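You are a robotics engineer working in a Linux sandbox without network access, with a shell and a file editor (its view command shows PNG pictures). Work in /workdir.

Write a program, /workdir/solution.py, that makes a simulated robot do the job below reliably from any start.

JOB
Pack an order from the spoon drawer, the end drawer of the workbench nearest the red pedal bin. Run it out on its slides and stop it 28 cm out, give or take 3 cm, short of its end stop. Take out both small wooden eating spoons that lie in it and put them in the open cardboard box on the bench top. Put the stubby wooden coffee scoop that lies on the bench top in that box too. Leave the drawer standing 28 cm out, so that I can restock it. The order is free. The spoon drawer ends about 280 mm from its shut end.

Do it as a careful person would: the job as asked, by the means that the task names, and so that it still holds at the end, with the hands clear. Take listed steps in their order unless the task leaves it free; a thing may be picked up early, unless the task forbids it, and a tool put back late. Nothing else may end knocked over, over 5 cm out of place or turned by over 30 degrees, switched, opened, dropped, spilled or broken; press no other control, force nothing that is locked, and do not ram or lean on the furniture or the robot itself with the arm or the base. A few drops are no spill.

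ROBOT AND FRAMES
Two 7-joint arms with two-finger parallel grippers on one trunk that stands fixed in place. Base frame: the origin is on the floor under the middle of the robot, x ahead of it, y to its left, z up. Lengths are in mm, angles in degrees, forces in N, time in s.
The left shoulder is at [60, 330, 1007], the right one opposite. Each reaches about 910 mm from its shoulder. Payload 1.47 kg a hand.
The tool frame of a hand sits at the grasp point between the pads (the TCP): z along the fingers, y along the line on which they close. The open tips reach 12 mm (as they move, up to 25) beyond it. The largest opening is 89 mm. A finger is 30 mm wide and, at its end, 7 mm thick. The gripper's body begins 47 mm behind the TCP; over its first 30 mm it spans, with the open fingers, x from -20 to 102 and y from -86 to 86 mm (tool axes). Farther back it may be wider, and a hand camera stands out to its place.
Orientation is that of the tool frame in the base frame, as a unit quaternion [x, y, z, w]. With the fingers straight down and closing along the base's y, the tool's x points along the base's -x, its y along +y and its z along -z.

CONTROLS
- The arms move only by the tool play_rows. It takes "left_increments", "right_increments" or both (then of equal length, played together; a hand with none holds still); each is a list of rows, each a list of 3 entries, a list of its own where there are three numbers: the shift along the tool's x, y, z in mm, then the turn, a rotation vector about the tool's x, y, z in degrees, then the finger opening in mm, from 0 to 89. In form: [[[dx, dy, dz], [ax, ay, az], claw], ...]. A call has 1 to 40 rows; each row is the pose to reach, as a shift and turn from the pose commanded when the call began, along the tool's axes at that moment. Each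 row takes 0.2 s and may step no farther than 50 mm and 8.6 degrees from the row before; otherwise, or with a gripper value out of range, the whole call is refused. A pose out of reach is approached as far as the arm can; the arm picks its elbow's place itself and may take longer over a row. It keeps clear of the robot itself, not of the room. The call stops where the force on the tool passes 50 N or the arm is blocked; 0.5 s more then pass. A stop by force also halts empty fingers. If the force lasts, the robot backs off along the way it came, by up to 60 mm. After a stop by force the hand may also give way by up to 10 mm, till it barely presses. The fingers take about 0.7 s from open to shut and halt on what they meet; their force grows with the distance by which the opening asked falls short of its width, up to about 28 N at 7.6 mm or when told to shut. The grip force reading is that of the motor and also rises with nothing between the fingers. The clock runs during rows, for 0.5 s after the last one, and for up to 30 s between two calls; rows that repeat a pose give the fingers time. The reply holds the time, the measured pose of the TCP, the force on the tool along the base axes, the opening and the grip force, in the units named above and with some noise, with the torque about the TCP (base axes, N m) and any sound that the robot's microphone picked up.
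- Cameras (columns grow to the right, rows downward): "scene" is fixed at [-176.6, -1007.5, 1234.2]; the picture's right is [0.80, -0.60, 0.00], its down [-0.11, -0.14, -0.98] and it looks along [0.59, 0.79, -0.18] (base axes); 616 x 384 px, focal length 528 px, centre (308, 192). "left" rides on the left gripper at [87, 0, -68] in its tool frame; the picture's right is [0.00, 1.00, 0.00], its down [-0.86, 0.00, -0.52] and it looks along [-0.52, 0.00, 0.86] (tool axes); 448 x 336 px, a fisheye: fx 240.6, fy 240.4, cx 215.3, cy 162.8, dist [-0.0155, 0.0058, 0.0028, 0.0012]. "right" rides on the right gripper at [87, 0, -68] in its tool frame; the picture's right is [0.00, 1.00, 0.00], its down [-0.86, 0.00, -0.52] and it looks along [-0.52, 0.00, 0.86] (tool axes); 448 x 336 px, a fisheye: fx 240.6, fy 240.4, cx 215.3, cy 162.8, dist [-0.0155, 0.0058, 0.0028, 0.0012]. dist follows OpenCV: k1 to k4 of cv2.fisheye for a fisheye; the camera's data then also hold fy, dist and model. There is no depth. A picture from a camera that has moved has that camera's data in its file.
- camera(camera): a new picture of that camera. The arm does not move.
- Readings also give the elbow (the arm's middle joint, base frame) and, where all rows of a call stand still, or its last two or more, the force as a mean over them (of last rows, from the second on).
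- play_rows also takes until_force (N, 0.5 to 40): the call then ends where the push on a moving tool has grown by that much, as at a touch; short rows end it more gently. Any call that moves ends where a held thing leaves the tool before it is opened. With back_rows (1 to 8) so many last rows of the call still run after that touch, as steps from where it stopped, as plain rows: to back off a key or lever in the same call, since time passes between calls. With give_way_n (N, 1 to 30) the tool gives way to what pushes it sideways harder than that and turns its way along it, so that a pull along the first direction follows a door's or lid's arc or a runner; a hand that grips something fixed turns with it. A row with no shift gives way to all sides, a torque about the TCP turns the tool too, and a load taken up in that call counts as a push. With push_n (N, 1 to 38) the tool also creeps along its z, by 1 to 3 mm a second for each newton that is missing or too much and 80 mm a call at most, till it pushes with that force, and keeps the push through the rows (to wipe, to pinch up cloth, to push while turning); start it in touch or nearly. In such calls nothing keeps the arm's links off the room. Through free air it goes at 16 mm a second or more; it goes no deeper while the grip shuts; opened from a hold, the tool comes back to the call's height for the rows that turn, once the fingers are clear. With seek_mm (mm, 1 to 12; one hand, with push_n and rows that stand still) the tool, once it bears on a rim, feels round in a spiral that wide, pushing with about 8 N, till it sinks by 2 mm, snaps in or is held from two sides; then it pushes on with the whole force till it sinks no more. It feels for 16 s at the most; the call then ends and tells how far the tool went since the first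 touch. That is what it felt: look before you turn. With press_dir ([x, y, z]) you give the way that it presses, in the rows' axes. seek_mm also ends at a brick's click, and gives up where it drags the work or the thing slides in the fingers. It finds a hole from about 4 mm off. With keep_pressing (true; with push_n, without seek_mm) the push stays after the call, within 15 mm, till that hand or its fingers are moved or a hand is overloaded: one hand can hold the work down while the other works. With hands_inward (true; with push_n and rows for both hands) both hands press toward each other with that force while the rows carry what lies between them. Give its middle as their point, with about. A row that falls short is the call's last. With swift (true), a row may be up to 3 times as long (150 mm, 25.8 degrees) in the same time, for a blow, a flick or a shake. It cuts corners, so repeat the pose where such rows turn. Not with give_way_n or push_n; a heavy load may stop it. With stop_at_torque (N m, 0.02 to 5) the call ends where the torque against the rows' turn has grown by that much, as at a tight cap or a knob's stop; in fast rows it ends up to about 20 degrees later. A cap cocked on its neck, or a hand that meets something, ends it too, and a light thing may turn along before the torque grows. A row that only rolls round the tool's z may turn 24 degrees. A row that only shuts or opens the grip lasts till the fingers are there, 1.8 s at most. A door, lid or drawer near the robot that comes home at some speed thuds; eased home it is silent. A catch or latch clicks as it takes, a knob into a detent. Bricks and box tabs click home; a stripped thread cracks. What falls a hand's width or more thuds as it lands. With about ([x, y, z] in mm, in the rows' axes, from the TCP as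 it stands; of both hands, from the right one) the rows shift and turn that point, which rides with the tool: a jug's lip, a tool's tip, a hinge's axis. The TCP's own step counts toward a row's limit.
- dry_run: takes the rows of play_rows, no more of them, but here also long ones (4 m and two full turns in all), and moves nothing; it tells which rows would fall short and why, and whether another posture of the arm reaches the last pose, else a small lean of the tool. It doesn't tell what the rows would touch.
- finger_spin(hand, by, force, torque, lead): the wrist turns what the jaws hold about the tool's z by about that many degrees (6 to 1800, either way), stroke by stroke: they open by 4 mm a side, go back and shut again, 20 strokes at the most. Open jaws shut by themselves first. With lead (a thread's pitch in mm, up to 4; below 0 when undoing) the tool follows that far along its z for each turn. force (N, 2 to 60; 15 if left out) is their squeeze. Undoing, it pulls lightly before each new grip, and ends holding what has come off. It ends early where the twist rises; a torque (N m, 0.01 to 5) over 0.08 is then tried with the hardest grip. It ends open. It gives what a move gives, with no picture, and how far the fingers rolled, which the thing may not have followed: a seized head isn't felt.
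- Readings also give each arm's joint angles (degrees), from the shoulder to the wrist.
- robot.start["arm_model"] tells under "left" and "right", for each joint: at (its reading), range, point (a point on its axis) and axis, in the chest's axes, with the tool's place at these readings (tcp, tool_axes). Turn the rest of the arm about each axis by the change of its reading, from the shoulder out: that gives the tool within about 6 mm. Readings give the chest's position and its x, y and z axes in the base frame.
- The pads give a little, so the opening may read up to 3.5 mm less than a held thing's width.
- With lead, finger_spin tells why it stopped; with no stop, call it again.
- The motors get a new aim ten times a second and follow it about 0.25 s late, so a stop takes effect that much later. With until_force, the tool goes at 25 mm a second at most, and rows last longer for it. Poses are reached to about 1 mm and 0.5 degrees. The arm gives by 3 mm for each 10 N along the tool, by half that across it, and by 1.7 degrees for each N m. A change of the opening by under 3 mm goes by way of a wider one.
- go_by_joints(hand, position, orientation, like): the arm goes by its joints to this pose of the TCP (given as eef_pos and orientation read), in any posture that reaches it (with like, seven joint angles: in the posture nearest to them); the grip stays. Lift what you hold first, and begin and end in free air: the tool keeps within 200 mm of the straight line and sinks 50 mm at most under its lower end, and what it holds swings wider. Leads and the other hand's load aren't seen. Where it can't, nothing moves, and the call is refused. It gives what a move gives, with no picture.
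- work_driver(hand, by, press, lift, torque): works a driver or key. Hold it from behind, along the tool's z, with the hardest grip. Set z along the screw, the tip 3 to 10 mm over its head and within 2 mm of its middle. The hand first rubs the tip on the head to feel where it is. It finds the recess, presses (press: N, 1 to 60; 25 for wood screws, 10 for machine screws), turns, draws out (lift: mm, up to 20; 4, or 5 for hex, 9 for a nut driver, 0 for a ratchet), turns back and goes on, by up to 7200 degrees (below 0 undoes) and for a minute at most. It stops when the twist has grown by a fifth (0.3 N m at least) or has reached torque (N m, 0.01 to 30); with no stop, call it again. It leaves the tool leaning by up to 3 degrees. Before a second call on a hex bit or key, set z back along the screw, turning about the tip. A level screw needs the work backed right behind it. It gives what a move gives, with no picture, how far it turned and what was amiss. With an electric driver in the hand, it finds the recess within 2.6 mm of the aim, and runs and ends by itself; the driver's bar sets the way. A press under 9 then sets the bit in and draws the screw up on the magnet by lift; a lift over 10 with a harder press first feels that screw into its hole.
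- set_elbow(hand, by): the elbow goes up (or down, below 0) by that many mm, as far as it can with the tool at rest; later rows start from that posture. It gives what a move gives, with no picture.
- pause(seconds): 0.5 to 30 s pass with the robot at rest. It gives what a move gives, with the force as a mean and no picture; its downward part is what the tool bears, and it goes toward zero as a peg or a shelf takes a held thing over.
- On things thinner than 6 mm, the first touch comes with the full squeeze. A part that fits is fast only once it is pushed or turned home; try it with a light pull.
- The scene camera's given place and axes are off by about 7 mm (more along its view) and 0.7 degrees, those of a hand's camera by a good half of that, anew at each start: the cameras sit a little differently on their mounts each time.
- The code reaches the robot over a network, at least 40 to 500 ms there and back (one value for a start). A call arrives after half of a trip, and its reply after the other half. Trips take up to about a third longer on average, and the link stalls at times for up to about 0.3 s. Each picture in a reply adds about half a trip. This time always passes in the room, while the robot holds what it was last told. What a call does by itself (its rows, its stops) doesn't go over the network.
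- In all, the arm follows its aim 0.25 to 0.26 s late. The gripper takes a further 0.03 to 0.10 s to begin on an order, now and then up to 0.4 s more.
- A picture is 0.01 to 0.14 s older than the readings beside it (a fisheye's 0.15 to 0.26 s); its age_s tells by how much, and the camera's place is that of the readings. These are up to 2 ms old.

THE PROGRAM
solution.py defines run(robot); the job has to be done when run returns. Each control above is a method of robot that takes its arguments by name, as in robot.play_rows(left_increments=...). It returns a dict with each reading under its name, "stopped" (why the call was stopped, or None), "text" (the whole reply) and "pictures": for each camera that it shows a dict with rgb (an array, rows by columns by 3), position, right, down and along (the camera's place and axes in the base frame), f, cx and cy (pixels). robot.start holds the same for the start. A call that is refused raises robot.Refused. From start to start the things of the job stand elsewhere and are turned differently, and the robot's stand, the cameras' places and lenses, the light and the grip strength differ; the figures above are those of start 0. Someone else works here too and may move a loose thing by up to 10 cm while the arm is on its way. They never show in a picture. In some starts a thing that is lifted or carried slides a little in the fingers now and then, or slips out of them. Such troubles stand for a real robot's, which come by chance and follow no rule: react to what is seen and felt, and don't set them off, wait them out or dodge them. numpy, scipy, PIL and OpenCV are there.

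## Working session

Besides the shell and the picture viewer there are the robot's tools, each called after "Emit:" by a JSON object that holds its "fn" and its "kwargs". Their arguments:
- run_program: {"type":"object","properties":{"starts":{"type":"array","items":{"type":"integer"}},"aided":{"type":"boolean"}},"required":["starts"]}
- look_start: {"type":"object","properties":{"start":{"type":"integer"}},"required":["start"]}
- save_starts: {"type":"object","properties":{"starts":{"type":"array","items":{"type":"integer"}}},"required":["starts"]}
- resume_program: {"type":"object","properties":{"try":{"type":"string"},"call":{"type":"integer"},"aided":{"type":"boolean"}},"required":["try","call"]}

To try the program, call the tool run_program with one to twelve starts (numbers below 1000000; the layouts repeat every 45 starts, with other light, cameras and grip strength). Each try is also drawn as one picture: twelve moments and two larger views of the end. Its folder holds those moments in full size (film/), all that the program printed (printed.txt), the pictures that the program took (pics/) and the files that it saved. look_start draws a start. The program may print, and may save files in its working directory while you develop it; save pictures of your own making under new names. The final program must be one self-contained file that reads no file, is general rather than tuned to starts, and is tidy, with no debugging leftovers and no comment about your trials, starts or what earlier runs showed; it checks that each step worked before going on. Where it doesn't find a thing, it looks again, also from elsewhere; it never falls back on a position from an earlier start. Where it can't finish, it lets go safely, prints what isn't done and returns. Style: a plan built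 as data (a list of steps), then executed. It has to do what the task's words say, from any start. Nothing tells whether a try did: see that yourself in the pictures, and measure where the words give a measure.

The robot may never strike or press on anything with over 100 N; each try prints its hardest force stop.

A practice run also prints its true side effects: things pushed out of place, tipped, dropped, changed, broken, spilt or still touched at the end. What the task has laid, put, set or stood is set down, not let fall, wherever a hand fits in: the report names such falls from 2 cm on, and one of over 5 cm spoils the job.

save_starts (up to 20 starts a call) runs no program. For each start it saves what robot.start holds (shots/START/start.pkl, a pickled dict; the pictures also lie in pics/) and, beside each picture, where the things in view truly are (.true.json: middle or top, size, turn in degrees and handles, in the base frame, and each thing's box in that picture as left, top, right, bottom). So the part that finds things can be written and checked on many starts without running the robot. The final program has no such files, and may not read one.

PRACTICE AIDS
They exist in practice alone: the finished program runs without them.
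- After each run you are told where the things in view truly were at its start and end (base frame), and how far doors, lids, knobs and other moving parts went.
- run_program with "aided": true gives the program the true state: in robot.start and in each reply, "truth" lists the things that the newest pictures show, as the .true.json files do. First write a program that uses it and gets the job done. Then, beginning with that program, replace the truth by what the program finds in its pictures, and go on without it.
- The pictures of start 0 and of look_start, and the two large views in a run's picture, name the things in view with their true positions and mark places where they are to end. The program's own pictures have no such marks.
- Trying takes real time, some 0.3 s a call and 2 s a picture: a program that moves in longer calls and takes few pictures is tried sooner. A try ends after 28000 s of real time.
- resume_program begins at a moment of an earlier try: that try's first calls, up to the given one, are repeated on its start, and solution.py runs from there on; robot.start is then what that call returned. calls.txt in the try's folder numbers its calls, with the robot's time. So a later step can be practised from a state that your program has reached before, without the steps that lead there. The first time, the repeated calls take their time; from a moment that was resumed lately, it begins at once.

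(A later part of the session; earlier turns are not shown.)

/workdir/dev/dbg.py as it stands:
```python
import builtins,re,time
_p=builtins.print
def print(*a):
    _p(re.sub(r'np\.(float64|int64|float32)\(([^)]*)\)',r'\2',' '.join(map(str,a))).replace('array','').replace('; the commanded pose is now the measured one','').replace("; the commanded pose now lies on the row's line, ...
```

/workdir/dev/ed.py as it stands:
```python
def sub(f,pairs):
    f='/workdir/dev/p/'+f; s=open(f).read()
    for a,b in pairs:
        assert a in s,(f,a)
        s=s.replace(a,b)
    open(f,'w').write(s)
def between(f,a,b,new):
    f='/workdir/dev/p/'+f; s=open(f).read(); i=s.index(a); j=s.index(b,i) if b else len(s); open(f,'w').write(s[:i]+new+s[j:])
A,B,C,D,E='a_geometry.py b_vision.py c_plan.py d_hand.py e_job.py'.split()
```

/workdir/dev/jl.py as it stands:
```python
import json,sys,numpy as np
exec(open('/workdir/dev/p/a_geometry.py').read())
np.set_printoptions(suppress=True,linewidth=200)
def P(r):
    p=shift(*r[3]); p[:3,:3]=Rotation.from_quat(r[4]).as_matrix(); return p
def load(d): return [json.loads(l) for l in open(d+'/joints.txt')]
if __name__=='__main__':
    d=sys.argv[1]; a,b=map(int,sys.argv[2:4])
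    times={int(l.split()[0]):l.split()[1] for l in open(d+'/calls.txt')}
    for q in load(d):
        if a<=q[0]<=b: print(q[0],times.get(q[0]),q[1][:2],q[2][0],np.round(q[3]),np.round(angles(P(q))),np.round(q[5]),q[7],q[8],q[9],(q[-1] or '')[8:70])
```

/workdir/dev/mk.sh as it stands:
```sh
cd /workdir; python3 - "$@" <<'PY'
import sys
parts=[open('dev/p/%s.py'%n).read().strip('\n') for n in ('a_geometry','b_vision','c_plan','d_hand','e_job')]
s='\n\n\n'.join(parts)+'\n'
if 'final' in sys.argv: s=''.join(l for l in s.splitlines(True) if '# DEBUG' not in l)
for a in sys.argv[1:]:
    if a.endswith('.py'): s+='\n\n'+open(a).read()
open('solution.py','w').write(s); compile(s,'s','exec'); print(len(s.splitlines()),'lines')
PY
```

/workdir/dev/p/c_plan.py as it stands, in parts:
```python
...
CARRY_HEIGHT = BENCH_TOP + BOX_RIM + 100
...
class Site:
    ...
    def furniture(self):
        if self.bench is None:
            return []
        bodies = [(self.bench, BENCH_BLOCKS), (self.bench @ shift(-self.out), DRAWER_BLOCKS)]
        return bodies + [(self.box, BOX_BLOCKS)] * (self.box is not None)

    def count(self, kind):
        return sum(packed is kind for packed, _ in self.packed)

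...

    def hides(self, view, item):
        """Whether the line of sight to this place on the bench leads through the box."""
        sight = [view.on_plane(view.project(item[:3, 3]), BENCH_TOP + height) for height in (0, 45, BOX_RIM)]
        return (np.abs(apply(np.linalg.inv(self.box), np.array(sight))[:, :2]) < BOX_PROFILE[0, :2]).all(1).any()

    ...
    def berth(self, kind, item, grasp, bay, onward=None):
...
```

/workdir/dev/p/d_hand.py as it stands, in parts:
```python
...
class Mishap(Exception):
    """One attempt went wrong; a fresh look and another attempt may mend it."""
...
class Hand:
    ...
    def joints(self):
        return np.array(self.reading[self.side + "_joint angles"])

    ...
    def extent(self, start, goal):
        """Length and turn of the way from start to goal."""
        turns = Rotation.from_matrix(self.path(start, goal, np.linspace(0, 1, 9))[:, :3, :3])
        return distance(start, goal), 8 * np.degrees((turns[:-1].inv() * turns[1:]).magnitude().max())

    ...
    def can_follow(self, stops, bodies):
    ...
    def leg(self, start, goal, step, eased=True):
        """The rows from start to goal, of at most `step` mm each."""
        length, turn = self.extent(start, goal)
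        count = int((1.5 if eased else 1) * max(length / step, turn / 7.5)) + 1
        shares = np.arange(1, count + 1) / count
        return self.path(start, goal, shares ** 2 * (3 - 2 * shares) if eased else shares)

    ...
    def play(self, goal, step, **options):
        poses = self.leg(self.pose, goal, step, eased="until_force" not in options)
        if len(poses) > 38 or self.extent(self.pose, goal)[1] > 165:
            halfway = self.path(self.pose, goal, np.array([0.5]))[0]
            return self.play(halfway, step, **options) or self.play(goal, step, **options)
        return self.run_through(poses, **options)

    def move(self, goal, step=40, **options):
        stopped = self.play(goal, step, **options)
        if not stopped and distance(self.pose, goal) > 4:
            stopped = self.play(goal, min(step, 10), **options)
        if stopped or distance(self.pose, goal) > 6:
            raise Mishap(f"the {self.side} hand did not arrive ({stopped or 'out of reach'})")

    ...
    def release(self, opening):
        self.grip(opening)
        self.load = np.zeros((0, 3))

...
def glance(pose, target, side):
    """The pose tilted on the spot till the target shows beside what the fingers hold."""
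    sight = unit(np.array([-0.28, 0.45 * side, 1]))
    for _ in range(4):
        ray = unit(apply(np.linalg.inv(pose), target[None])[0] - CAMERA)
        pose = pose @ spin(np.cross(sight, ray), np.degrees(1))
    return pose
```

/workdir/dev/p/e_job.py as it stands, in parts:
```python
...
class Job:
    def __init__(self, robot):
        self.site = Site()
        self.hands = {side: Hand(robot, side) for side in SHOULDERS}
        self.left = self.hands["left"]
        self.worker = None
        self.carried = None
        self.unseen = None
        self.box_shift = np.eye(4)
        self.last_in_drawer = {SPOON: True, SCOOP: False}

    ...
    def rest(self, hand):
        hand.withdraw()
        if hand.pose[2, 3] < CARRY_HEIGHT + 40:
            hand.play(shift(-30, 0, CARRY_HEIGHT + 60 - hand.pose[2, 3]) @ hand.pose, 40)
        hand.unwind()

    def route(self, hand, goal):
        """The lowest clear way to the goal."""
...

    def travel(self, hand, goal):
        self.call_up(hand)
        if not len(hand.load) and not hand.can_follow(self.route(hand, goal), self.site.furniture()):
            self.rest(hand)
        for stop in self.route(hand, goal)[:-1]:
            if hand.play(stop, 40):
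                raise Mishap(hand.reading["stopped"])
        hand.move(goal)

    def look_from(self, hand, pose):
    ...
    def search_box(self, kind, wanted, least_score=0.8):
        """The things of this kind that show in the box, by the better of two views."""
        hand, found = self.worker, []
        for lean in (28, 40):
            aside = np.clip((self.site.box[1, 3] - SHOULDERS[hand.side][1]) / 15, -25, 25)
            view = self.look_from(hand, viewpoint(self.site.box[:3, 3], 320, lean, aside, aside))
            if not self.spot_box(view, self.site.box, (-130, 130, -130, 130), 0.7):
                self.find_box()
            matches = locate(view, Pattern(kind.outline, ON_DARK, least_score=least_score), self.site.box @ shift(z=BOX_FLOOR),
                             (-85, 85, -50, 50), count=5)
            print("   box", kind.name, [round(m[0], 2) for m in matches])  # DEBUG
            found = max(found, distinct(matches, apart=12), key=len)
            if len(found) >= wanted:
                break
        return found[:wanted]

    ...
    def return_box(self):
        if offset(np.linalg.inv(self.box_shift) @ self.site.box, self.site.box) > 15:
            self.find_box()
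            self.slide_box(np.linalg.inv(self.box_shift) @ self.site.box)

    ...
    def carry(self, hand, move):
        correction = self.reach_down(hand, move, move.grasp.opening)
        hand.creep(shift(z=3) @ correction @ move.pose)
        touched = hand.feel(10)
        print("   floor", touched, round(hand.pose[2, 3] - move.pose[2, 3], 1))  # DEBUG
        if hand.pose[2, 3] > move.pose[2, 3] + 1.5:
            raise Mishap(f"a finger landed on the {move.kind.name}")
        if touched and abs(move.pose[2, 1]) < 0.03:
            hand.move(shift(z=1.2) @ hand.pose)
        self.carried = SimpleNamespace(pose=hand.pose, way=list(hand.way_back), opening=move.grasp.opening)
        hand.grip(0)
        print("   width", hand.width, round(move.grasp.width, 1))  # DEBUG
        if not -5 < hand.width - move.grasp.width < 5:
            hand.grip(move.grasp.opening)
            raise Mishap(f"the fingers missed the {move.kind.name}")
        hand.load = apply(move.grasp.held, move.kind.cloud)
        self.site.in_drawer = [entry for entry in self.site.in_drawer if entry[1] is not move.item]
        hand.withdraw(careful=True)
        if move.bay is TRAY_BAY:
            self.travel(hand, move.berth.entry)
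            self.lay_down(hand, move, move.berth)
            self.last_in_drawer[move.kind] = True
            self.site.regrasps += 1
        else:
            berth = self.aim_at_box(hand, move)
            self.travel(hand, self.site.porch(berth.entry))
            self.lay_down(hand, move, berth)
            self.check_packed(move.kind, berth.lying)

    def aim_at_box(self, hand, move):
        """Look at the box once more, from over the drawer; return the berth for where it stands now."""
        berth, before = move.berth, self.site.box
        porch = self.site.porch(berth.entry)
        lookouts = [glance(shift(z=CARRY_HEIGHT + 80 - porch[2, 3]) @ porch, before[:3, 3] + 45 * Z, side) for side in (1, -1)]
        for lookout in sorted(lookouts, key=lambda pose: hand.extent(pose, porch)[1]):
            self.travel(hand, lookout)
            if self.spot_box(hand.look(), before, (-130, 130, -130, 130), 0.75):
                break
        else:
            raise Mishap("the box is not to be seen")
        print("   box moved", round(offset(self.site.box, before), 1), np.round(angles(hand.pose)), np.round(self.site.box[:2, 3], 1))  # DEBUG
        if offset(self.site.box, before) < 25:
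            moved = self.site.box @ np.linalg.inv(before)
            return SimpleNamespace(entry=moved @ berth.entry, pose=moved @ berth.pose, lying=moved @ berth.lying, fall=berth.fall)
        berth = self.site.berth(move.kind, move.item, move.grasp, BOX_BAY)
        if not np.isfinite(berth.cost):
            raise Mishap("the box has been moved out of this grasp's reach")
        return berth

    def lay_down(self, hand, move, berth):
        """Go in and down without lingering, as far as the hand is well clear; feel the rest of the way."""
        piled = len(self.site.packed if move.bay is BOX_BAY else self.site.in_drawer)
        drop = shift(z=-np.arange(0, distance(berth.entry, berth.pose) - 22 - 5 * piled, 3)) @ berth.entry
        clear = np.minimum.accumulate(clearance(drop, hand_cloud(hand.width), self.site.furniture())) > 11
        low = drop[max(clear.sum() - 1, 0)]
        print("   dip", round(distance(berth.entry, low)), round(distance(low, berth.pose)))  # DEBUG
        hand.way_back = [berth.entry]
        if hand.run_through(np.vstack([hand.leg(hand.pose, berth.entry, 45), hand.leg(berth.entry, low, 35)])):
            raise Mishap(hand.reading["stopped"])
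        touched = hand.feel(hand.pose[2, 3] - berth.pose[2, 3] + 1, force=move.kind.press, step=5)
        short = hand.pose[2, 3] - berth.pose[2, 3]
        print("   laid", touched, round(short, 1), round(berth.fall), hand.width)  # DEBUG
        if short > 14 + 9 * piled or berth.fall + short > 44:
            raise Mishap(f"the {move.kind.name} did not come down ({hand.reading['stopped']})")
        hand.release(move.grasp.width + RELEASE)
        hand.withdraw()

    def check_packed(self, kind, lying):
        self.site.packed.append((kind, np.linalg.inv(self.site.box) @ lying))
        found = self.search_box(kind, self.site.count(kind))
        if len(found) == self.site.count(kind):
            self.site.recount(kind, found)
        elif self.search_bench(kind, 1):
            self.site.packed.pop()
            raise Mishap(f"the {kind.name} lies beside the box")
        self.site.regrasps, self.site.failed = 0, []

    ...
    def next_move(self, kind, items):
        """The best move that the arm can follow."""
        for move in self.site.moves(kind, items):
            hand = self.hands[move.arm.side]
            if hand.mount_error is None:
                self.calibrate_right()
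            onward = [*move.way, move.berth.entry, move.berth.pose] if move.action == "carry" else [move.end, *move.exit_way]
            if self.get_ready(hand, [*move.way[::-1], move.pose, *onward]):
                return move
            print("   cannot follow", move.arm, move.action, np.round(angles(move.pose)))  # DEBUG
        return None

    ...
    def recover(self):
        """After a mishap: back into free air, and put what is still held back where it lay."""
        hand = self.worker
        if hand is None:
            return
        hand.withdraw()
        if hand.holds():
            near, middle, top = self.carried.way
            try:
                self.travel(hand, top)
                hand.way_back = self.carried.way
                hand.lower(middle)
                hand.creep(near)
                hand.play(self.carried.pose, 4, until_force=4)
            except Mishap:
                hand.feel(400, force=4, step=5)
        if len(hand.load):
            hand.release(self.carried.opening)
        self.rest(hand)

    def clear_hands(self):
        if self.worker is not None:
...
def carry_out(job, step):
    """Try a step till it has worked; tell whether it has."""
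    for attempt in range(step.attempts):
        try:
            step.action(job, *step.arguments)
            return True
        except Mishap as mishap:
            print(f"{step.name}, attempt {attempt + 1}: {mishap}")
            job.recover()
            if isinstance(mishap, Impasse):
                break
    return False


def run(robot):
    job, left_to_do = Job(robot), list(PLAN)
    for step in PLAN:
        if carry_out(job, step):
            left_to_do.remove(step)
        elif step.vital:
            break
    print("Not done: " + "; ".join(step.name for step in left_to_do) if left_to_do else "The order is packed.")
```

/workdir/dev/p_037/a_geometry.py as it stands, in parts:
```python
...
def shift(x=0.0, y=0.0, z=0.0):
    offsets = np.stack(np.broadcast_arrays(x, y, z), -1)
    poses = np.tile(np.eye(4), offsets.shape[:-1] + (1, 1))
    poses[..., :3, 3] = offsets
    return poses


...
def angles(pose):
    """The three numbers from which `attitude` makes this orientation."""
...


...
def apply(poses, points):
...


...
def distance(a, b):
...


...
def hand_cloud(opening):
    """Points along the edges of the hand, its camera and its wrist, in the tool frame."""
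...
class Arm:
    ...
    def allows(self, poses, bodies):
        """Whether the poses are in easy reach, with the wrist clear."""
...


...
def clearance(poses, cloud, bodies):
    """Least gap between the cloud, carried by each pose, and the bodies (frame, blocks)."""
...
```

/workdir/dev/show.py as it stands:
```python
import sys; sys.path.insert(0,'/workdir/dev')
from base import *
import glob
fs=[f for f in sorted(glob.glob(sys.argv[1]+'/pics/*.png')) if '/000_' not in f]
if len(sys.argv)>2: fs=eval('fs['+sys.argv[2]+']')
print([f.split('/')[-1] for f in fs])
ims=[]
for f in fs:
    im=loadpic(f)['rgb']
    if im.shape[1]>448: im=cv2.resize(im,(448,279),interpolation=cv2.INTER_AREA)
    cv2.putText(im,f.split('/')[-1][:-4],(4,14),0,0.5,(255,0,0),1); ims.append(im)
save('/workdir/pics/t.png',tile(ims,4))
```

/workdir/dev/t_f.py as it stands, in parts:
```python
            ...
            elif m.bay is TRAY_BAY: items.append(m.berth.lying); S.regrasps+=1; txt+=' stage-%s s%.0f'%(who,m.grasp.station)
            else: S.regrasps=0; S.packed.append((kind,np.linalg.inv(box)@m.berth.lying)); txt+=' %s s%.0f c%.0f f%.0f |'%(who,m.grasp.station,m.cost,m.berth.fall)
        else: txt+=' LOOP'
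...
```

```bash
cd /workdir; python3 - <<'E'
s=open('dev/t_f.py').read()
s=s.replace("""            else: S.regrasps=0;""","""            else:
                b=m.berth; drop=shift(z=-np.arange(0,distance(b.entry,b.pose)-22,3))@b.entry; gaps=np.minimum.accumulate(clearance(drop,hand_cloud(m.grasp.width),S.furniture())); low=drop[max((gaps>11).sum()-1,0)]
                porch=S.porch(b.entry); L=sorted([glance(shift(z=CARRY_HEIGHT+80-porch[2,3])@porch,S.box[:3,3]+45*Z,sd) for sd in (1,-1)],key=lambda p:h.extent(p,porch)[1])
                way=clearance(h.leg(porch,b.entry,10),np.vstack([hand_cloud(m.grasp.width),apply(m.grasp.held,kind.cloud)]),S.furniture()).min()
                txt+=' [rest%.0f g%.0f w%.0f P%d L%d%d t%.0f l%.0f]'%(distance(low,b.pose),gaps[-1],way,m.arm.allows(porch,[]),m.arm.allows(L[0],[]),m.arm.allows(L[1],[]),h.extent(L[0],porch)[1],np.hypot(*angles(L[0])[:2]))
                S.regrasps=0;""")
open('dev/t_f.py','w').write(s)
E
(timeout 560 python3 dev/t_f.py 0 > /tmp/f0.txt 2>&1 &  timeout 560 python3 dev/t_f.py 1 > /tmp/f1.txt 2>&1; wait); cat /tmp/f0.txt /tmp/f1.txt | sort -n | cut -c1-330
```

```text
0 BOX55/12 [rest24 g12 w24 P1 L11 t22 l18] l s-57 c3 f8 | [rest22 g13 w25 P1 L11 t40 l18] l* s-57 c8 f12 | [rest24 g12 w26 P1 L11 t22 l41] l s-31 c9 f17 | t21
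1 [rest23 g18 w24 P1 L10 t22 l46] r s-57 c9 f19 | nudge-l24/0 stage-r s-25 [rest24 g12 w25 P1 L10 t44 l64] r s-45 c3 f6 | [rest23 g11 w25 P1 L11 t19 l31] r s-38 c3 f5 | t30
2 stage-r s56 [rest24 g12 w24 P1 L11 t60 l59] r s-57 c2 f8 | nudge-l36/0 [rest23 g12 w25 P0 L00 t5 l26] r* s-57 c6 f6 | [rest32 g11 w21 P1 L11 t36 l63] r s31 c10 f10 | t27
3 stage-l s-45 [rest24 g12 w25 P1 L11 t14 l14] l s-45 c2 f6 | PULL stage-r s-70 [rest24 g12 w25 P1 L11 t14 l14] l s-45 c5 f6 | [rest23 g12 w25 P1 L11 t24 l47] l s-46 c8 f7 | t24
4 [rest24 g12 w24 P1 L11 t12 l21] r s-57 c4 f8 | stage-l s-45 [rest24 g12 w24 P1 L11 t12 l21] r s-57 c6 f8 | stage-l s-38 [rest23 g13 w25 P1 L11 t38 l59] r s-38 c2 f6 | t23
5 [rest24 g12 w25 P1 L11 t38 l26] r s-57 c4 f6 | nudge-l12/9 [rest24 g12 w24 P1 L11 t38 l26] r s-57 c5 f8 | [rest24 g12 w25 P1 L11 t36 l33] r s-46 c7 f9 | t24
6 BOX35/25 stage-l s-25 [rest24 g12 w25 P1 L11 t45 l27] r s-45 c2 f6 | stage-r s-25 [rest24 g12 w25 P1 L11 t45 l27] r s-45 c3 f6 | stage-l s-38 [rest22 g12 w25 P1 L11 t11 l33] r s-38 c3 f8 | t37
7 stage-r s56 [rest24 g12 w24 P1 L11 t15 l21] r s-57 c2 f8 | stage-l s-57 [rest24 g12 w24 P1 L11 t15 l21] r s-57 c5 f8 | [rest24 g16 w22 P1 L11 t42 l65] r s31 c11 f14 | t24
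8 BOX55/16 [rest23 g14 w25 P1 L11 t32 l25] r s-70 c12 f10 | stage-l s-45 [rest24 g12 w25 P1 L11 t22 l18] r s-45 c4 f6 | stage-l s-38 [rest23 g14 w25 P1 L11 t29 l42] l s-38 c3 f10 | t29
9 [rest24 g12 w25 P1 L11 t37 l36] l s-57 c3 f6 | [rest24 g12 w25 P1 L11 t41 l39] r s-57 c6 f6 | [rest24 g12 w25 P1 L11 t17 l35] l s-31 c4 f9 | t13
10 [rest24 g12 w25 P1 L11 t26 l15] r* s-57 c3 f6 | stage-l s-45 [rest24 g12 w25 P1 L11 t25 l15] l s-45 c5 f6 | [rest24 g12 w25 P1 L11 t4 l28] l s-31 c4 f9 | t20
11 [rest24 g12 w24 P1 L11 t47 l25] r s-57 c5 f8 | stage-l s-7 [rest24 g12 w24 P1 L11 t47 l25] r s-57 c5 f8 | stage-l s-38 [rest22 g13 w25 P1 L11 t10 l26] r s-38 c1 f5 | t25
12 stage-r s-45 [rest24 g12 w25 P1 L11 t42 l41] r s-45 c2 f6 | nudge-l42/0 stage-r s-45 [rest24 g12 w25 P1 L11 t38 l39] r s-45 c3 f6 | [rest23 g17 w21 P1 L11 t17 l30] r s31 c11 f7 | t36
13 [rest23 g18 w24 P1 L00 t37 l12] l s-57 c9 f19 | stage-r s-45 [rest24 g12 w25 P1 L11 t32 l10] r s-45 c3 f6 | nudge-l36/0 [rest24 g13 w25 P1 L11 t22 l25] l s-38 c5 f5 | t26
14 stage-r s-45 [rest24 g12 w25 P1 L01 t25 l29] l s-45 c2 f6 | [rest25 g15 w24 P1 L01 t37 l59] r s-57 c16 f16 | nudge-l36/0 [rest24 g12 w25 P1 L11 t21 l45] l s-38 c4 f10 | t24
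15 nudge-r36/0 stage-l s-45 [rest24 g12 w24 P1 L11 t59 l60] r s-57 c3 f8 | nudge-r^53/0 stage-r s-7 [rest24 g12 w24 P1 L11 t59 l60] r s-57 c5 f8 | stage-l s31 [rest22 g13 w25 P1 L11 t6 l23] r s-38 c1 f5 | t36
16 [rest24 g12 w25 P1 L11 t36 l56] l s-57 c4 f6 | nudge-r36/0 [rest24 g12 w24 P1 L11 t23 l28] l s-57 c4 f8 | [rest24 g12 w26 P1 L11 t23 l47] l s-31 c8 f17 | t19
17 [rest24 g12 w25 P1 L11 t25 l20] r s-45 c3 f6 | stage-r s-45 [rest24 g12 w24 P1 L11 t25 l20] r s-57 c5 f8 | [rest23 g13 w25 P1 L11 t25 l44] r s-38 c4 f9 | t14
18 stage-l s-25 [rest24 g12 w24 P1 L11 t9 l19] r s-57 c3 f8 | stage-l s-25 [rest24 g12 w24 P1 L11 t35 l47] r s-57 c4 f8 | [rest24 g17 w22 P1 L11 t22 l16] r s31 c10 f8 | t26
19 BOX35/17 stage-l s-57 [rest22 g13 w25 P1 L11 t36 l14] r s-45 c7 f14 | PULL nudge-r47/0 stage-l s-57 [rest22 g13 w25 P1 L11 t36 l14] r s-45 c7 f14 | nudge-l42/0 stage-l s31 [rest23 g14 w25 P1 L11 t23 l26] r s-38 c4 f7 | t39
20 BOX35/18 stage-l s56 [rest23 g13 w25 P1 L11 t41 l13] r s-57 c11 f16 | PULL nudge-l^*53/0 stage-l s-7 [rest22 g13 w25 P1 L11 t41 l13] r s-45 c8 f14 | nudge-l36/0 [rest25 g15 w25 P1 L01 t33 l64] l s-46 c9 f18 | t35
21 BOX35/21 stage-l s-25 [rest23 g13 w25 P1 L11 t25 l17] l s-57 c11 f16 | nudge-r^53/0 stage-r s56 [rest23 g13 w25 P1 L11 t25 l17] l s-57 c13 f16 | stage-l s-38 [rest23 g14 w25 P1 L11 t31 l59] r s-38 c3 f10 | t35
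22 stage-l s-45 [rest24 g12 w24 P1 L11 t44 l28] r s-57 c3 f8 | stage-r s-70 [rest24 g12 w24 P1 L11 t44 l28] r s-57 c5 f8 | [rest24 g12 w22 P1 L11 t29 l49] r s-31 c11 f13 | t25
23 BOX35/14 nudge-l36/9 stage-l s-45 [rest24 g12 w24 P1 L01 t55 l30] r s-57 c3 f8 | PULL nudge-l^53/0 nudge-l36/0 [rest24 g12 w24 P1 L01 t55 l30] r s-57 c5 f8 | stage-l s-38 [rest22 g12 w25 P1 L11 t14 l28] r s-38 c2 f8 | t45
24 [rest24 g12 w24 P1 L11 t46 l65] r s-57 c6 f8 | stage-r s56 [rest24 g12 w24 P1 L11 t19 l32] r s-57 c4 f8 | stage-l s-38 [rest24 g16 w25 P1 L11 t33 l54] r s-38 c3 f10 | t17
25 [rest24 g12 w24 P1 L11 t42 l41] r s-57 c2 f8 | stage-l s-7 [rest24 g12 w25 P1 L11 t43 l41] r s-45 c4 f6 | [rest23 g15 w20 P1 L11 t21 l36] l s31 c11 f14 | t15
26 [rest24 g12 w24 P1 L11 t5 l23] r s-57 c2 f8 | nudge-l42/9 stage-r s-45 [rest24 g12 w24 P1 L11 t41 l49] r s-57 c4 f8 | [rest23 g16 w25 P1 L11 t29 l21] r s-38 c11 f8 | t25
27 BOX35/25 stage-l s-45 [rest23 g13 w25 P1 L11 t33 l18] l s-45 c9 f14 | nudge-r42/0 stage-r s-45 [rest23 g13 w25 P1 L11 t33 l18] l s-57 c13 f16 | [rest29 g10 w25 P1 L11 t28 l29] l s-38 c4 f10 | t39
28 [rest24 g12 w25 P1 L01 t48 l23] r s-45 c3 f6 | stage-r s-7 [rest24 g12 w25 P1 L01 t48 l23] r s-45 c5 f6 | stage-l s-38 [rest22 g12 w25 P1 L01 t27 l44] r s-38 c1 f8 | t23
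29 stage-r s-45 [rest24 g12 w24 P1 L11 t38 l61] r s-57 c3 f8 | stage-r s-45 [rest24 g12 w24 P1 L11 t26 l28] r s-57 c4 f8 | [rest23 g15 w25 P1 L11 t13 l44] l s-38 c8 f16 | t25
30 [rest24 g12 w25 P1 L11 t11 l24] r s-45 c3 f6 | [rest24 g18 w22 P1 L11 t20 l22] r s-45 c10 f16 | [rest24 g13 w25 P1 L11 t53 l60] r s-38 c3 f4 | t11
31 nudge-l42/0 stage-l s-57 [rest24 g12 w24 P1 L11 t29 l23] r s-57 c2 f8 | nudge-r42/0 [rest24 g12 w24 P1 L11 t43 l33] r s-57 c4 f8 | stage-l s-38 [rest22 g12 w25 P1 L11 t14 l38] r s-38 c1 f8 | t34
32 [rest24 g12 w24 P1 L11 t15 l15] l s-57 c6 f8 | [rest22 g14 w25 P1 L11 t24 l18] l s-57 c11 f11 | nudge-l36/0 [rest25 g15 w25 P1 L11 t35 l23] r s-38 c3 f5 | t24
33 [rest24 g12 w24 P1 L11 t39 l42] r s-57 c2 f8 | stage-r s-57 [rest24 g12 w24 P1 L11 t12 l20] r s-57 c4 f8 | [rest23 g13 w23 P1 L11 t18 l30] r s31 c10 f8 | t18
34 BOX100/9 PULL nudge-l^*53/0 nudge-l36/0 stage-r s56 [rest24 g12 w24 P1 L10 t53 l56] r s-57 c3 f8 | nudge-l36/0 [rest24 g12 w24 P1 L10 t53 l56] r s-57 c6 f8 | [rest30 g10 w24 P1 L11 t24 l19] l s-46 c8 f9 | t41
35 PULL nudge-l^53/7 nudge-l47/9 [rest25 g12 w24 P1 L11 t39 l24] r s-70 c12 f10 | nudge-l^53/0 stage-l s56 [rest24 g12 w24 P1 L11 t43 l41] r s-57 c5 f8 | [rest22 g16 w25 P1 L11 t5 l48] l s-46 c11 f17 | t37
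36 nudge-l36/0 stage-l s56 [rest24 g12 w25 P1 L11 t42 l39] l s-45 c2 f6 | nudge-r42/0 stage-r s56 [rest24 g12 w24 P1 L11 t41 l38] r s-57 c4 f8 | [rest22 g12 w25 P1 L11 t16 l34] l s-38 c4 f8 | t40
37 [rest25 g12 w25 P1 L11 t37 l15] r s-45 c4 f7 | stage-l s56 [rest22 g18 w23 P1 L11 t22 l19] r s-57 c5 f16 | nudge-l36/0 [rest23 g11 w25 P1 L11 t31 l17] l s-38 c4 f7 | t20
38 stage-l s-45 [rest23 g13 w25 P1 L11 t32 l17] l s-45 c7 f14 | nudge-l36/0 stage-l s-45 [rest23 g13 w25 P1 L11 t32 l17] l s-45 c10 f14 | [rest23 g11 w22 P1 L11 t14 l18] l s-38 c5 f9 | t38
39 [rest24 g12 w24 P1 L11 t55 l26] r s-57 c2 f8 | nudge-l^53/9 [rest25 g14 w25 P1 L11 t1 l19] r s-57 c6 f7 | [rest24 g12 w26 P1 L11 t34 l48] l s-31 c8 f17 | t24
```

```bash
cd /workdir; cat > /tmp/e.py <<'E'
exec(open('/workdir/dev/ed.py').read())
sub(E,[("self.site.furniture())) > 11","self.site.furniture())) > 10"),
("""        for stop in self.route(hand, goal)[:-1]:
            if hand.play(stop, 40):
                raise Mishap(hand.reading["stopped"])
        hand.move(goal)
""","""        for stop in self.route(hand, goal):
            if hand.play(stop, 40):
                raise Mishap(hand.reading["stopped"])
        if distance(hand.pose, goal) > tolerance:
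            hand.move(goal, 10)
"""),
("def travel(self, hand, goal):","def travel(self, hand, goal, tolerance=4):"),
("            self.travel(hand, lookout)\n","            self.travel(hand, lookout, tolerance=40)\n"),
("""            self.travel(hand, self.site.porch(berth.entry))
""","""            self.travel(hand, self.site.porch(berth.entry))
            if not hand.can_follow([berth.entry, berth.pose], self.site.furniture()):
                raise Mishap("the arm cannot reach into the box from here")
"""),
("""            onward = [*move.way, move.berth.entry, move.berth.pose] if move.action == "carry" else [move.end, *move.exit_way]
""","""            if move.action == "carry":
                onward = [*move.way, self.site.porch(move.berth.entry), move.berth.entry, move.berth.pose]
            else:
                onward = [move.end, *move.exit_way]
"""),
("""            print("   box", kind.name""","""            matches = [match for match in matches if not self.site.covers_other(kind, match[1])]
            print("   box", kind.name"""),
("""            hand.release(self.carried.opening)
        self.rest(hand)
""","""            hand.release(self.carried.opening)
        self.rest(hand)
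        self.stuck = distance(hand.pose, hand.rest) > 50
"""),
("        self.unseen = None\n","        self.unseen = None\n        self.stuck = False\n"),
("            if isinstance(mishap, Impasse):","            if isinstance(mishap, Impasse) or job.stuck:"),
("        elif step.vital:","        elif step.vital or job.stuck:"),
("""        self.site.packed.append((kind, np.linalg.inv(self.site.box) @ lying))
        found = self.search_box(kind, self.site.count(kind))
""","""        before = self.site.box
        self.site.packed.append((kind, np.linalg.inv(before) @ lying))
        found = self.search_box(kind, self.site.count(kind))
        self.box_shift = self.site.box @ np.linalg.inv(before) @ self.box_shift
"""),
("@ self.site.box, self.site.box) > 15:","@ self.site.box, self.site.box) > 25:"),
])
sub(C,[("""    def hides(self, view, item):""",'''    def covers_other(self, kind, item):
        """Whether this is only the bowl of a packed thing of the other kind."""
        return any(distance(item @ shift(kind.bowl), self.box @ pose @ shift(other.bowl)) < 14
                   for other, pose in self.packed if other is not kind)

    def hides(self, view, item):''')])
E
python3 /tmp/e.py; sh dev/mk.sh dev/dbg.py dev/log.py
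```

```text
1661 lines
```

Emit:
{"fn": "run_program", "kwargs": {"starts": [54,75,58,73]}}

```text
start 54: the program ran to its end; ended at 335 s after 171 calls; force stops 0; side effects: order box was pushed out of place; picture: runs/040_start54/film.png
truly, at the start (base frame, mm): spoon drawer middle [766.0, 48.0, 723.0], slid to 0.0 (shut 0.0, open 330.0); order box middle [695.0, -90.0, 925.0], turned -21.0 degrees; finished coffee scoop middle [738.0, 236.0, 890.0], turned 141.0 degrees
truly, at the end (base frame, mm): spoon drawer middle [486.0, 48.0, 723.0], slid to 279.5 (shut 0.0, open 330.0); order box middle [645.0, -72.0, 925.0], turned -19.0 degrees; finished eating spoon middle [644.0, -68.0, 905.0], turned -60.0 degrees; finished coffee scoop middle [608.0, -60.0, 904.0], turned 126.0 degrees
truly, parts that move: spoon drawer slides from 0 (shut) to 330 (open) mm: 0 at the start, 0 to 279.5 on the way, 279.5 at the end; scoop drawer slides from 0 (shut) to 330 (open) mm: 0 at the start, 0 to 0 on the way, 0 at the end
 slid 279.1 None [2.0, -2.4, 5.9] [ 45. 0. -90.]
The drawer stands 279 mm out.
 spoon [([ -11., -106., -182.]), ([ -13., 75., -182.])] ('left', 'carry', 3, ([28., 10., 20.]), (-57.0, True, 6, ([ 16., -21., 12.])))
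 close [(1.0, 0.6)]
 floor True 0.2
 width 16.7 16.9
 box moved 5.1 [35. 15. 27.] [688.9 -88.6]
 dip 111 24
 laid False -2.0 6 16.7
 box spoon [1.0]
 spoon [([ -11., -106., -182.])] ('right', 'carry', 6, ([ 32., -24., -37.]), (-57.0, True, 6, ([ 26., 5., -54.])))
 close [(0.96, 1.2), (0.96, 1.4)]
 floor True 0.7
 width 16.7 16.9
 box moved 3.1 [ 18. -32. -68.] [694. -85.6]
 dip 126 29
 laid False -1.8 6 16.7
 box spoon [0.97]
 box spoon [0.93]
 scoop [([168., 186., 0.])] ('left', 'carry', 7, ([ 12., -9., -37.]), (-46, True, 17, ([ 23., -28., -51.])))
 close [(0.94, 2.1)]
 floor True -0.5
 width 19.2 20.0
 box moved 2.0 [ 21. -39. -55.] [690.9 -91.8]
 dip 72 34
 laid False -0.1 17 19.2
 box scoop []
 box scoop [0.87]
 rim 14.6 [-1.2, -0.6, 0.0] 28.1
 slid None 0.3718023899300333 [0.5, 0.0, -0.6]
 box at [ 3.6 -0.3] 4
The drawer stands 279 mm out.
The order is packed.

start 75: the program ran to its end; ended at 561 s after 228 calls; force stops 0; side effects: none; picture: runs/040_start75/film.png
truly, at the start (base frame, mm): spoon drawer middle [816.0, -2.0, 723.0], slid to 0.0 (shut 0.0, open 330.0); order box middle [763.0, -118.0, 925.0], turned 26.0 degrees; finished coffee scoop middle [706.0, 102.0, 890.0], turned 20.0 degrees
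truly, at the end (base frame, mm): spoon drawer middle [535.0, -2.0, 723.0], slid to 280.7 (shut 0.0, open 330.0); finished eating spoon middle [744.0, -112.0, 892.0], turned -2.0 degrees; order box middle [722.0, -141.0, 925.0], turned 27.0 degrees; finished eating spoon middle [720.0, -138.0, 892.0], turned -11.0 degrees
truly, parts that move: spoon drawer slides from 0 (shut) to 330 (open) mm: 0 at the start, 0 to 280.7 on the way, 280.7 at the end; scoop drawer slides from 0 (shut) to 330 (open) mm: 0 at the start, 0 to 0 on the way, 0 at the end
 slid 280.4 None [2.3, -3.2, 0.2] [ 46. -0. -90.]
The drawer stands 279 mm out.
 spoon [([ -28., 10., -182.]), ([ -96., 79., -182.])] ('right', 'carry', 3, ([30., 5., 10.]), (-45.0, True, 6, ([14., 23., -7.])))
 close [(1.0, 2.1)]
 floor True 0.4
 width 15.6 16.9
pack both spoons, attempt 1: the right hand did not arrive (stopped in row 4 (right hand): the held thing left the tool)
 spoon [([ -96., 79., -182.]), ([ -65., 7., -182.])] ('right', 'carry', 3, ([15., 3., 11.]), (-57.0, True, 8, ([14., 23., -7.])))
 close [(0.99, 2.3)]
 floor True -0.6
 width 16.9 16.9
 box moved 5.3 [51. 22. 2.] [ 762.3 -119.1]
 dip 81 24
 laid False -1.6 8 16.3
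 box spoon [1.0]
 spoon [([ -96., 79., -182.])] ('left', 'carry', 10, ([-0., -0., -2.]), (-45.0, False, 3, ([ -0., -12., 90.])))
 close [(0.95, 0.9)]
 floor True -1.2
 width 16.6 16.9
 dip 285 25
 laid False -1.6 3 16.6
 spoon [([-111., -1., -182.])] ('right', 'carry', 4, ([-1., 30., 91.]), (-57.0, True, 6, ([14., 23., -6.])))
 close [(1.0, 1.6)]
 floor True 0.2
 width 16.8 16.9
 box moved 25.0 [54. 24. 3.] [ 763.8 -119.8]
 dip 108 27
 laid True 2.3 6 16.8
 box spoon [0.98, 0.98]
 scoop [([ 86., 102., 0.])] ('right', 'carry', 2, ([14., 5., 21.]), (-38, True, 4, ([16., -1., 86.])))
 close [(0.98, 1.1)]
 floor True 5.4
pack the coffee scoop, attempt 1: a finger landed on the scoop
 scoop [([115., 37., 0.])] ('right', 'carry', 3, ([ 25., -17., -34.]), (-38, True, 6, ([26., 4., 74.])))
 close [(0.95, 1.2)]
 floor True 0.3
 width 19.1 19.1
 box moved 3.5 [20. 3. 71.] [ 763. -117.9]
 dip 84 35
 laid True 28.5 6 18.3
 box scoop [0.96]
 rim 14.4 [-0.5, -0.1, 1.2] 28.2
 slid None 1.8221982100884122 [1.3, 0.6, 4.0]
 box at [2.4 2. ] 3
The drawer stands 279 mm out.
The order is packed.

start 58: the program ran to its end; ended at 702 s after 306 calls; force stops 0; side effects: none; picture: runs/040_start58/film.png
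truly, at the start (base frame, mm): spoon drawer middle [816.0, 48.0, 723.0], slid to 0.0 (shut 0.0, open 330.0); order box middle [691.0, 49.0, 925.0], turned -94.0 degrees; finished coffee scoop middle [866.0, 224.0, 890.0], turned -123.0 degrees
truly, at the end (base frame, mm): spoon drawer middle [537.0, 48.0, 723.0], slid to 278.6 (shut 0.0, open 330.0); finished eating spoon middle [688.0, 53.0, 898.0], turned -125.0 degrees; order box middle [691.0, 49.0, 925.0], turned -94.0 degrees; finished eating spoon middle [698.0, 76.0, 892.0], turned 121.0 degrees; finished coffee scoop middle [704.0, 36.0, 908.0], turned -73.0 degrees
truly, parts that move: spoon drawer slides from 0 (shut) to 330 (open) mm: 0 at the start, 0 to 279.9 on the way, 278.6 at the end; scoop drawer slides from 0 (shut) to 330 (open) mm: 0 at the start, 0 to 0 on the way, 0 at the end
.6
 width 16.9 16.9
pack both spoons, attempt 1: the left hand did not arrive (stopped in row 1 (left hand): the held thing left the tool)
 spoon [([-106., -69., -182.]), ([ -96., 71., -182.])] ('left', 'carry', 10, ([-0., -0., -6.]), (-45.0, False, 2, ([ 0., -0., 90.])))
 close [(1.0, 0.6)]
 floor True -1.4
 width 16.9 16.9
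 dip 270 27
 laid False -0.3 2 16.9
 spoon [([-109., -33., -182.]), ([ -95., 71., -182.])] ('right', 'carry', 2, ([-0., 15., 91.]), (-57.0, True, 8, ([ 16., 21., 118.])))
 close [(0.98, 2.2)]
 floor True -0.4
 width 17.2 16.9
 box moved 4.5 [ 8. -1. 104.] [695.3 50.9]
 dip 81 24
 laid False -0.5 8 15.1
 box spoon [1.0]
 spoon [([ -95., 71., -182.])] ('right', 'carry', 11, ([ 15., 0., -180.]), (-45.0, False, 1, ([ 0., 24., -90.])))
 close [(0.99, 2.8)]
 floor True -0.6
 width 16.2 16.9
 dip 282 23
pack both spoons, attempt 2: stopped in row 15 (right hand): the held thing left the tool
 spoon [([-111., -4., -182.])] ('left', 'carry', 4, ([ 1., -30., -88.]), (-45.0, True, 6, ([ 13., -24., -127.])))
 close [(0.98, 0.3)]
 floor True 0.2
 width 15.6 16.9
pack both spoons, attempt 3: stopped in row 11 (left hand): the held thing left the tool
 forecast 54 [-73. -87. 113. 117. 51. 36. 67.]
 spoon [([ -37., 119., -182.])] ('left', 'carry', 12, ([33., 35., 46.]), (56.5, True, 13, ([ 14., -29., -154.])))
 close [(0.92, 1.5)]
 floor True 0.7
 width 39.7 40.6
pack both spoons, attempt 4: stopped in row 14 (left hand): the held thing left the tool
 spoon [([ 15., 53., -182.])] ('right', 'carry', 7, ([ 29., -8., 165.]), (-45.0, True, 11, ([ 16., 21., -62.])))
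 close [(0.9, 3.9), (0.9, 3.7)]
 floor True 0.3
 width 15.2 16.9
pack both spoons, attempt 5: the right hand did not arrive (stopped in row 14 (right hand): the held thing left the tool)
 spoon [([-100., 60., -182.])] ('left', 'carry', 9, ([ 9., 13., 34.]), (-57.0, True, 5, ([ 13., -24., -127.])))
 close [(0.9, 1.1)]
 floor True -1.0
 width 17.4 16.9
 box moved 4.1 [ 10. 0. -112.] [689.6 54.2]
 dip 78 29
 laid True 3.9 5 17.4
 box spoon [0.99, 0.9]
 scoop [([245., 177., 0.])] ('left', 'nudge', -18, ([ 35., -8., -18.]), False)
 close [(1.0, 2.2)]
 touch 2.2 0 [0.3, -0.1, 0.6]
 nudged None 70
 scoop [([207., 180., 0.])] ('left', 'carry', 8, ([ 15., -52., -78.]), (-38, True, 8, ([ 5., -28., -45.])))
 close [(0.98, 3.2)]
 floor True 0.3
 width 19.3 19.1
 box moved 6.0 [ 17. -29. -48.] [691.6 54.3]
 dip 93 33
 laid True 9.5 8 18.8
 box scoop [0.95]
The drawer stands 277 mm out.
The order is packed.

start 73: the program ran to its end; ended at 953 s after 408 calls; force stops 0; side effects: none; picture: runs/040_start73/film.png
truly, at the start (base frame, mm): spoon drawer middle [866.0, 48.0, 723.0], slid to 0.0 (shut 0.0, open 330.0); order box middle [769.0, -118.0, 925.0], turned -95.0 degrees; finished coffee scoop middle [748.0, 161.0, 890.0], turned -103.0 degrees
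truly, at the end (base frame, mm): spoon drawer middle [585.0, 48.0, 723.0], slid to 280.6 (shut 0.0, open 330.0); order box middle [769.0, -118.0, 925.0], turned -95.0 degrees
truly, parts that move: spoon drawer slides from 0 (shut) to 330 (open) mm: 0 at the start, 0 to 280.8 on the way, 280.6 at the end; scoop drawer slides from 0 (shut) to 330 (open) mm: 0 at the start, 0 to 0 on the way, 0 at the end
5.0, False, 3, ([-18., 31., -60.])))
 close [(0.91, 2.0)]
 floor True 0.6
 width 14.4 15.9
 dip 270 29
 laid False -0.2 3 14.0
 spoon [([ -96., 17., -182.]), ([-194., -32., -182.])] ('right', 'carry', 3, ([ 8., -13., -60.]), (-57.0, True, 8, ([ 16., 21., 118.])))
 close [(0.99, 2.7)]
 floor True -0.7
 width 16.7 16.9
 box moved 6.5 [ 10. -18. 47.] [ 773.3 -121.8]
 dip 81 24
 laid False -1.1 8 16.7
 box spoon [1.0]
 spoon [([-195., -32., -182.])] ('left', 'nudge', -3, ([ -0., -0., -82.]), False)
 close []
pack both spoons, attempt 3: the spoon is not where it was seen
 spoon [([-195., -32., -182.])] ('left', 'nudge', -3, ([ -0., -0., -51.]), False)
 close [(0.77, 30.5)]
 touch 9.8 0 [0.6, -1.4, -0.4]
 touch 0.0 0 [-1.0, 0.8, 0.7]
 nudged None 72
 spoon [([-136., -85., -182.])] ('left', 'carry', 12, ([-26., -15., 29.]), (-45.0, False, 1, ([ -0., -36., 90.])))
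 close [(1.0, 3.5), (1.0, 3.1)]
 floor True -0.0
 width 15.5 16.9
 dip 276 23
pack both spoons, attempt 4: stopped in row 13 (left hand): the held thing left the tool
 spoon [([-109., 1., -182.])] ('right', 'carry', 5, ([-2., 30., 94.]), (-45.0, True, 6, ([ 16., 21., 117.])))
 close [(0.99, 1.8)]
 floor True 0.2
 width 15.6 16.9
pack both spoons, attempt 5: the right hand did not arrive (stopped in row 9 (right hand): the held thing left the tool)
 spoon [([-109., -24., -182.])] ('right', 'carry', 5, ([-1., 15., 93.]), (-57.0, True, 8, ([ 16., 21., 117.])))
 close [(0.98, 1.4), (0.98, 1.4)]
 floor True -0.2
 width 16.7 16.9
 box moved 3.9 [ 9. -17. 90.] [ 773.3 -118.4]
 dip 78 27
 laid True 4.0 8 16.7
 box spoon [0.97]
 box spoon [0.98, 0.98]
 scoop [([ 77., 115., 0.])] ('left', 'carry', 11, ([ 5., -1., -104.]), (-38, False, 0, ([ 0., -0., 90.])))
 close [(0.94, 7.7)]
 floor True -1.4
 width 0.1 19.1
pack the coffee scoop, attempt 1: the fingers missed the scoop
 scoop [([156., 75., 0.])] ('left', 'nudge', -21, ([ 26., -25., -138.]), False)
 close [(0.89, 9.9)]
 touch -1.1 0 [-1.2, 0.0, 0.4]
 nudged None 69
 scoop [([118., 55., 0.])] ('left', 'carry', 9, ([ 10., -11., -46.]), (-38, False, 1, ([ 0., 12., 90.])))
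 close [(0.98, 8.9)]
 floor True -0.6
 width 22.4 19.1
 dip 276 22
 laid True 1.1 1 21.0
 scoop [([-110., -8., -182.])] ('right', 'carry', 2, ([ -0., 0., -90.]), (-38, True, 8, ([23., 10., 42.])))
 close [(0.86, 3.7)]
 floor True -1.1
 width 18.5 19.1
 box moved 2.2 [24. 5. 40.] [ 771.8 -119. ]
 dip 87 34
 laid True 15.3 8 18.5
 box scoop [0.94]
The drawer stands 279 mm out.
The order is packed.
```

```bash
cd /workdir; for s in 58 73; do for n in $(python3 -c "
import json
for l in open('runs/040_start$s/joints.txt'):
    q=json.loads(l)
    if q[-1] and 'left the tool' in q[-1]: print(q[0])"); do python3 dev/jl.py runs/040_start$s $((n-1)) $n | cut -c1-220; echo; done; done; python3 dev/show.py runs/040_start75 "10:26"
```

```text
49 98.1 pl l [451. -13. 747.] [-15.   2.  -9.] [ -3.  51.  50. 100. -34.  61.  51.] [-0.1, 1.0, -0.1] [0.0, 0.03, 0.02] 0.3 
50 98.9 pl l [451. -13. 747.] [-15.   2.  -9.] [ -3.  51.  50. 100. -34.  61.  51.] [0.7, 0.0, -0.3] [0.01, 0.01, 0.01] 0.3 in row 1 (left hand): the held thing left the tool; the comman

144 333.8 pl r [ 509.   89. 1034.] [  0.  24. -90.] [ 31.  15.   7.  93.  20.  58. 119.] [-0.3, 0.6, 0.8] [0.04, 0.0, -0.03] 16.2 
145 337.3 pl r [507.  90. 754.] [  0.  24. -90.] [ 30.  38.  12. 107.  31.  23. 101.] [0.1, -0.1, -0.7] [0.04, 0.01, 0.0] 0.1 in row 15 (right hand): the held thing left the tool; the comm

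168 394.7 pl l [ 506.   89. 1069.] [  1. -30. -88.] [-21.  -5.  36. 111.  34.  68. -85.] [-0.1, 1.3, -0.7] [0.01, -0.03, -0.03] 15.6 
169 397.8 pl l [ 520.  105. 1151.] [  10.    1. -112.] [-14.   2.  44.  87.  -7.  84. -82.] [0.2, -0.1, -0.2] [0.0, 0.02, -0.01] 0.3 in row 11 (left hand): the held thing left the tool; the comma

191 456.6 pl l [ 513.  101. 1110.] [ 40.  -1. -59.] [-15. -26.  42. 128.  -1.  36. -29.] [0.2, -0.2, -0.5] [0.0, -0.01, -0.03] 39.7 
192 459.9 pl l [ 517.   90. 1134.] [  44.  -22. -123.] [  17.  -23.   10.  135.    8.   19. -101.] [-0.3, -0.6, 0.1] [-0.01, -0.02, 0.0] 0.0 in row 14 (left hand): the held thing left the tool; the comma

216 520.8 pl r [468. 114. 866.] [ 29.  -8. 166.] [ 23.  32.  40. 102. -61.  59. -72.] [-0.1, 0.9, -0.7] [-0.02, 0.02, -0.01] 15.2 
217 524.2 pl r [ 469.  113. 1070.] [ 29.  -8. 165.] [ 20.  21.  47.  85. -46.  78. -91.] [0.3, 1.3, -0.1] [0.03, 0.01, 0.03] 0.3 in row 14 (right hand): the held thing left the tool; the comm

63 129.2 pl r [588.  26. 746.] [30. -2. -4.] [ 16.  44.  24. 101. -76.  34. 100.] [-0.5, -0.5, -0.3] [-0.03, 0.01, 0.01] 15.2 
64 131.7 pl r [559.  25. 771.] [30. -2. -4.] [ 16.  38.  26. 108. -75.  35. 101.] [1.0, -0.6, 1.5] [0.02, 0.01, 0.01] 0.1 in row 3 (right hand): the held thing left the tool; the comma

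88 196.0 pl r [508.  22. 822.] [30. -1. -1.] [-80. -40. 123. 124.  30.  16.  30.] [0.5, 0.6, 0.1] [0.02, -0.03, 0.0] 15.7 
89 198.8 pl r [508.  22. 998.] [30. -1. -1.] [-58. -31.  93. 116.  18.  39.  32.] [-0.4, 0.7, -0.2] [0.03, 0.02, -0.01] 0.1 in row 11 (right hand): the held thing left the tool; the comm

239 554.2 pl l [ 558.    8. 1028.] [  0. -36.  90.] [-101.  -27.  109.   98.   64.   75.   82.] [-0.3, -0.2, -0.7] [-0.01, 0.03, 0.01] 15.5 
240 557.5 pl l [558.   7. 762.] [ -0. -36.  90.] [-114.  -50.  129.  107.   91.   64.   56.] [-0.2, 0.1, 1.1] [-0.01, 0.0, 0.0] 0.0 in row 13 (left hand): the held thing left the tool; the comma

262 613.8 pl r [563.   2. 821.] [-2. 30. 93.] [  2.  33.  28. 108.  24.  33. -88.] [-1.0, 0.3, -0.1] [-0.01, -0.02, -0.03] 15.6 
263 616.1 pl r [565.   2. 934.] [-1. 30. 94.] [ -0.  22.  29. 104.  23.  47. -82.] [0.7, 0.1, 2.6] [-0.14, 0.04, 0.0] 0.1 in row 9 (right hand): the held thing left the tool; the comma

['064_right.png', '067_right.png', '076_right.png', '096_left.png', '106_right.png', '118_right.png', '129_right.png', '135_left.png', '142_left.png', '161_left.png', '170_right.png', '181_right.png', '191_right.png', '197_left.png', '205_right.png', '218_left.png']
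```

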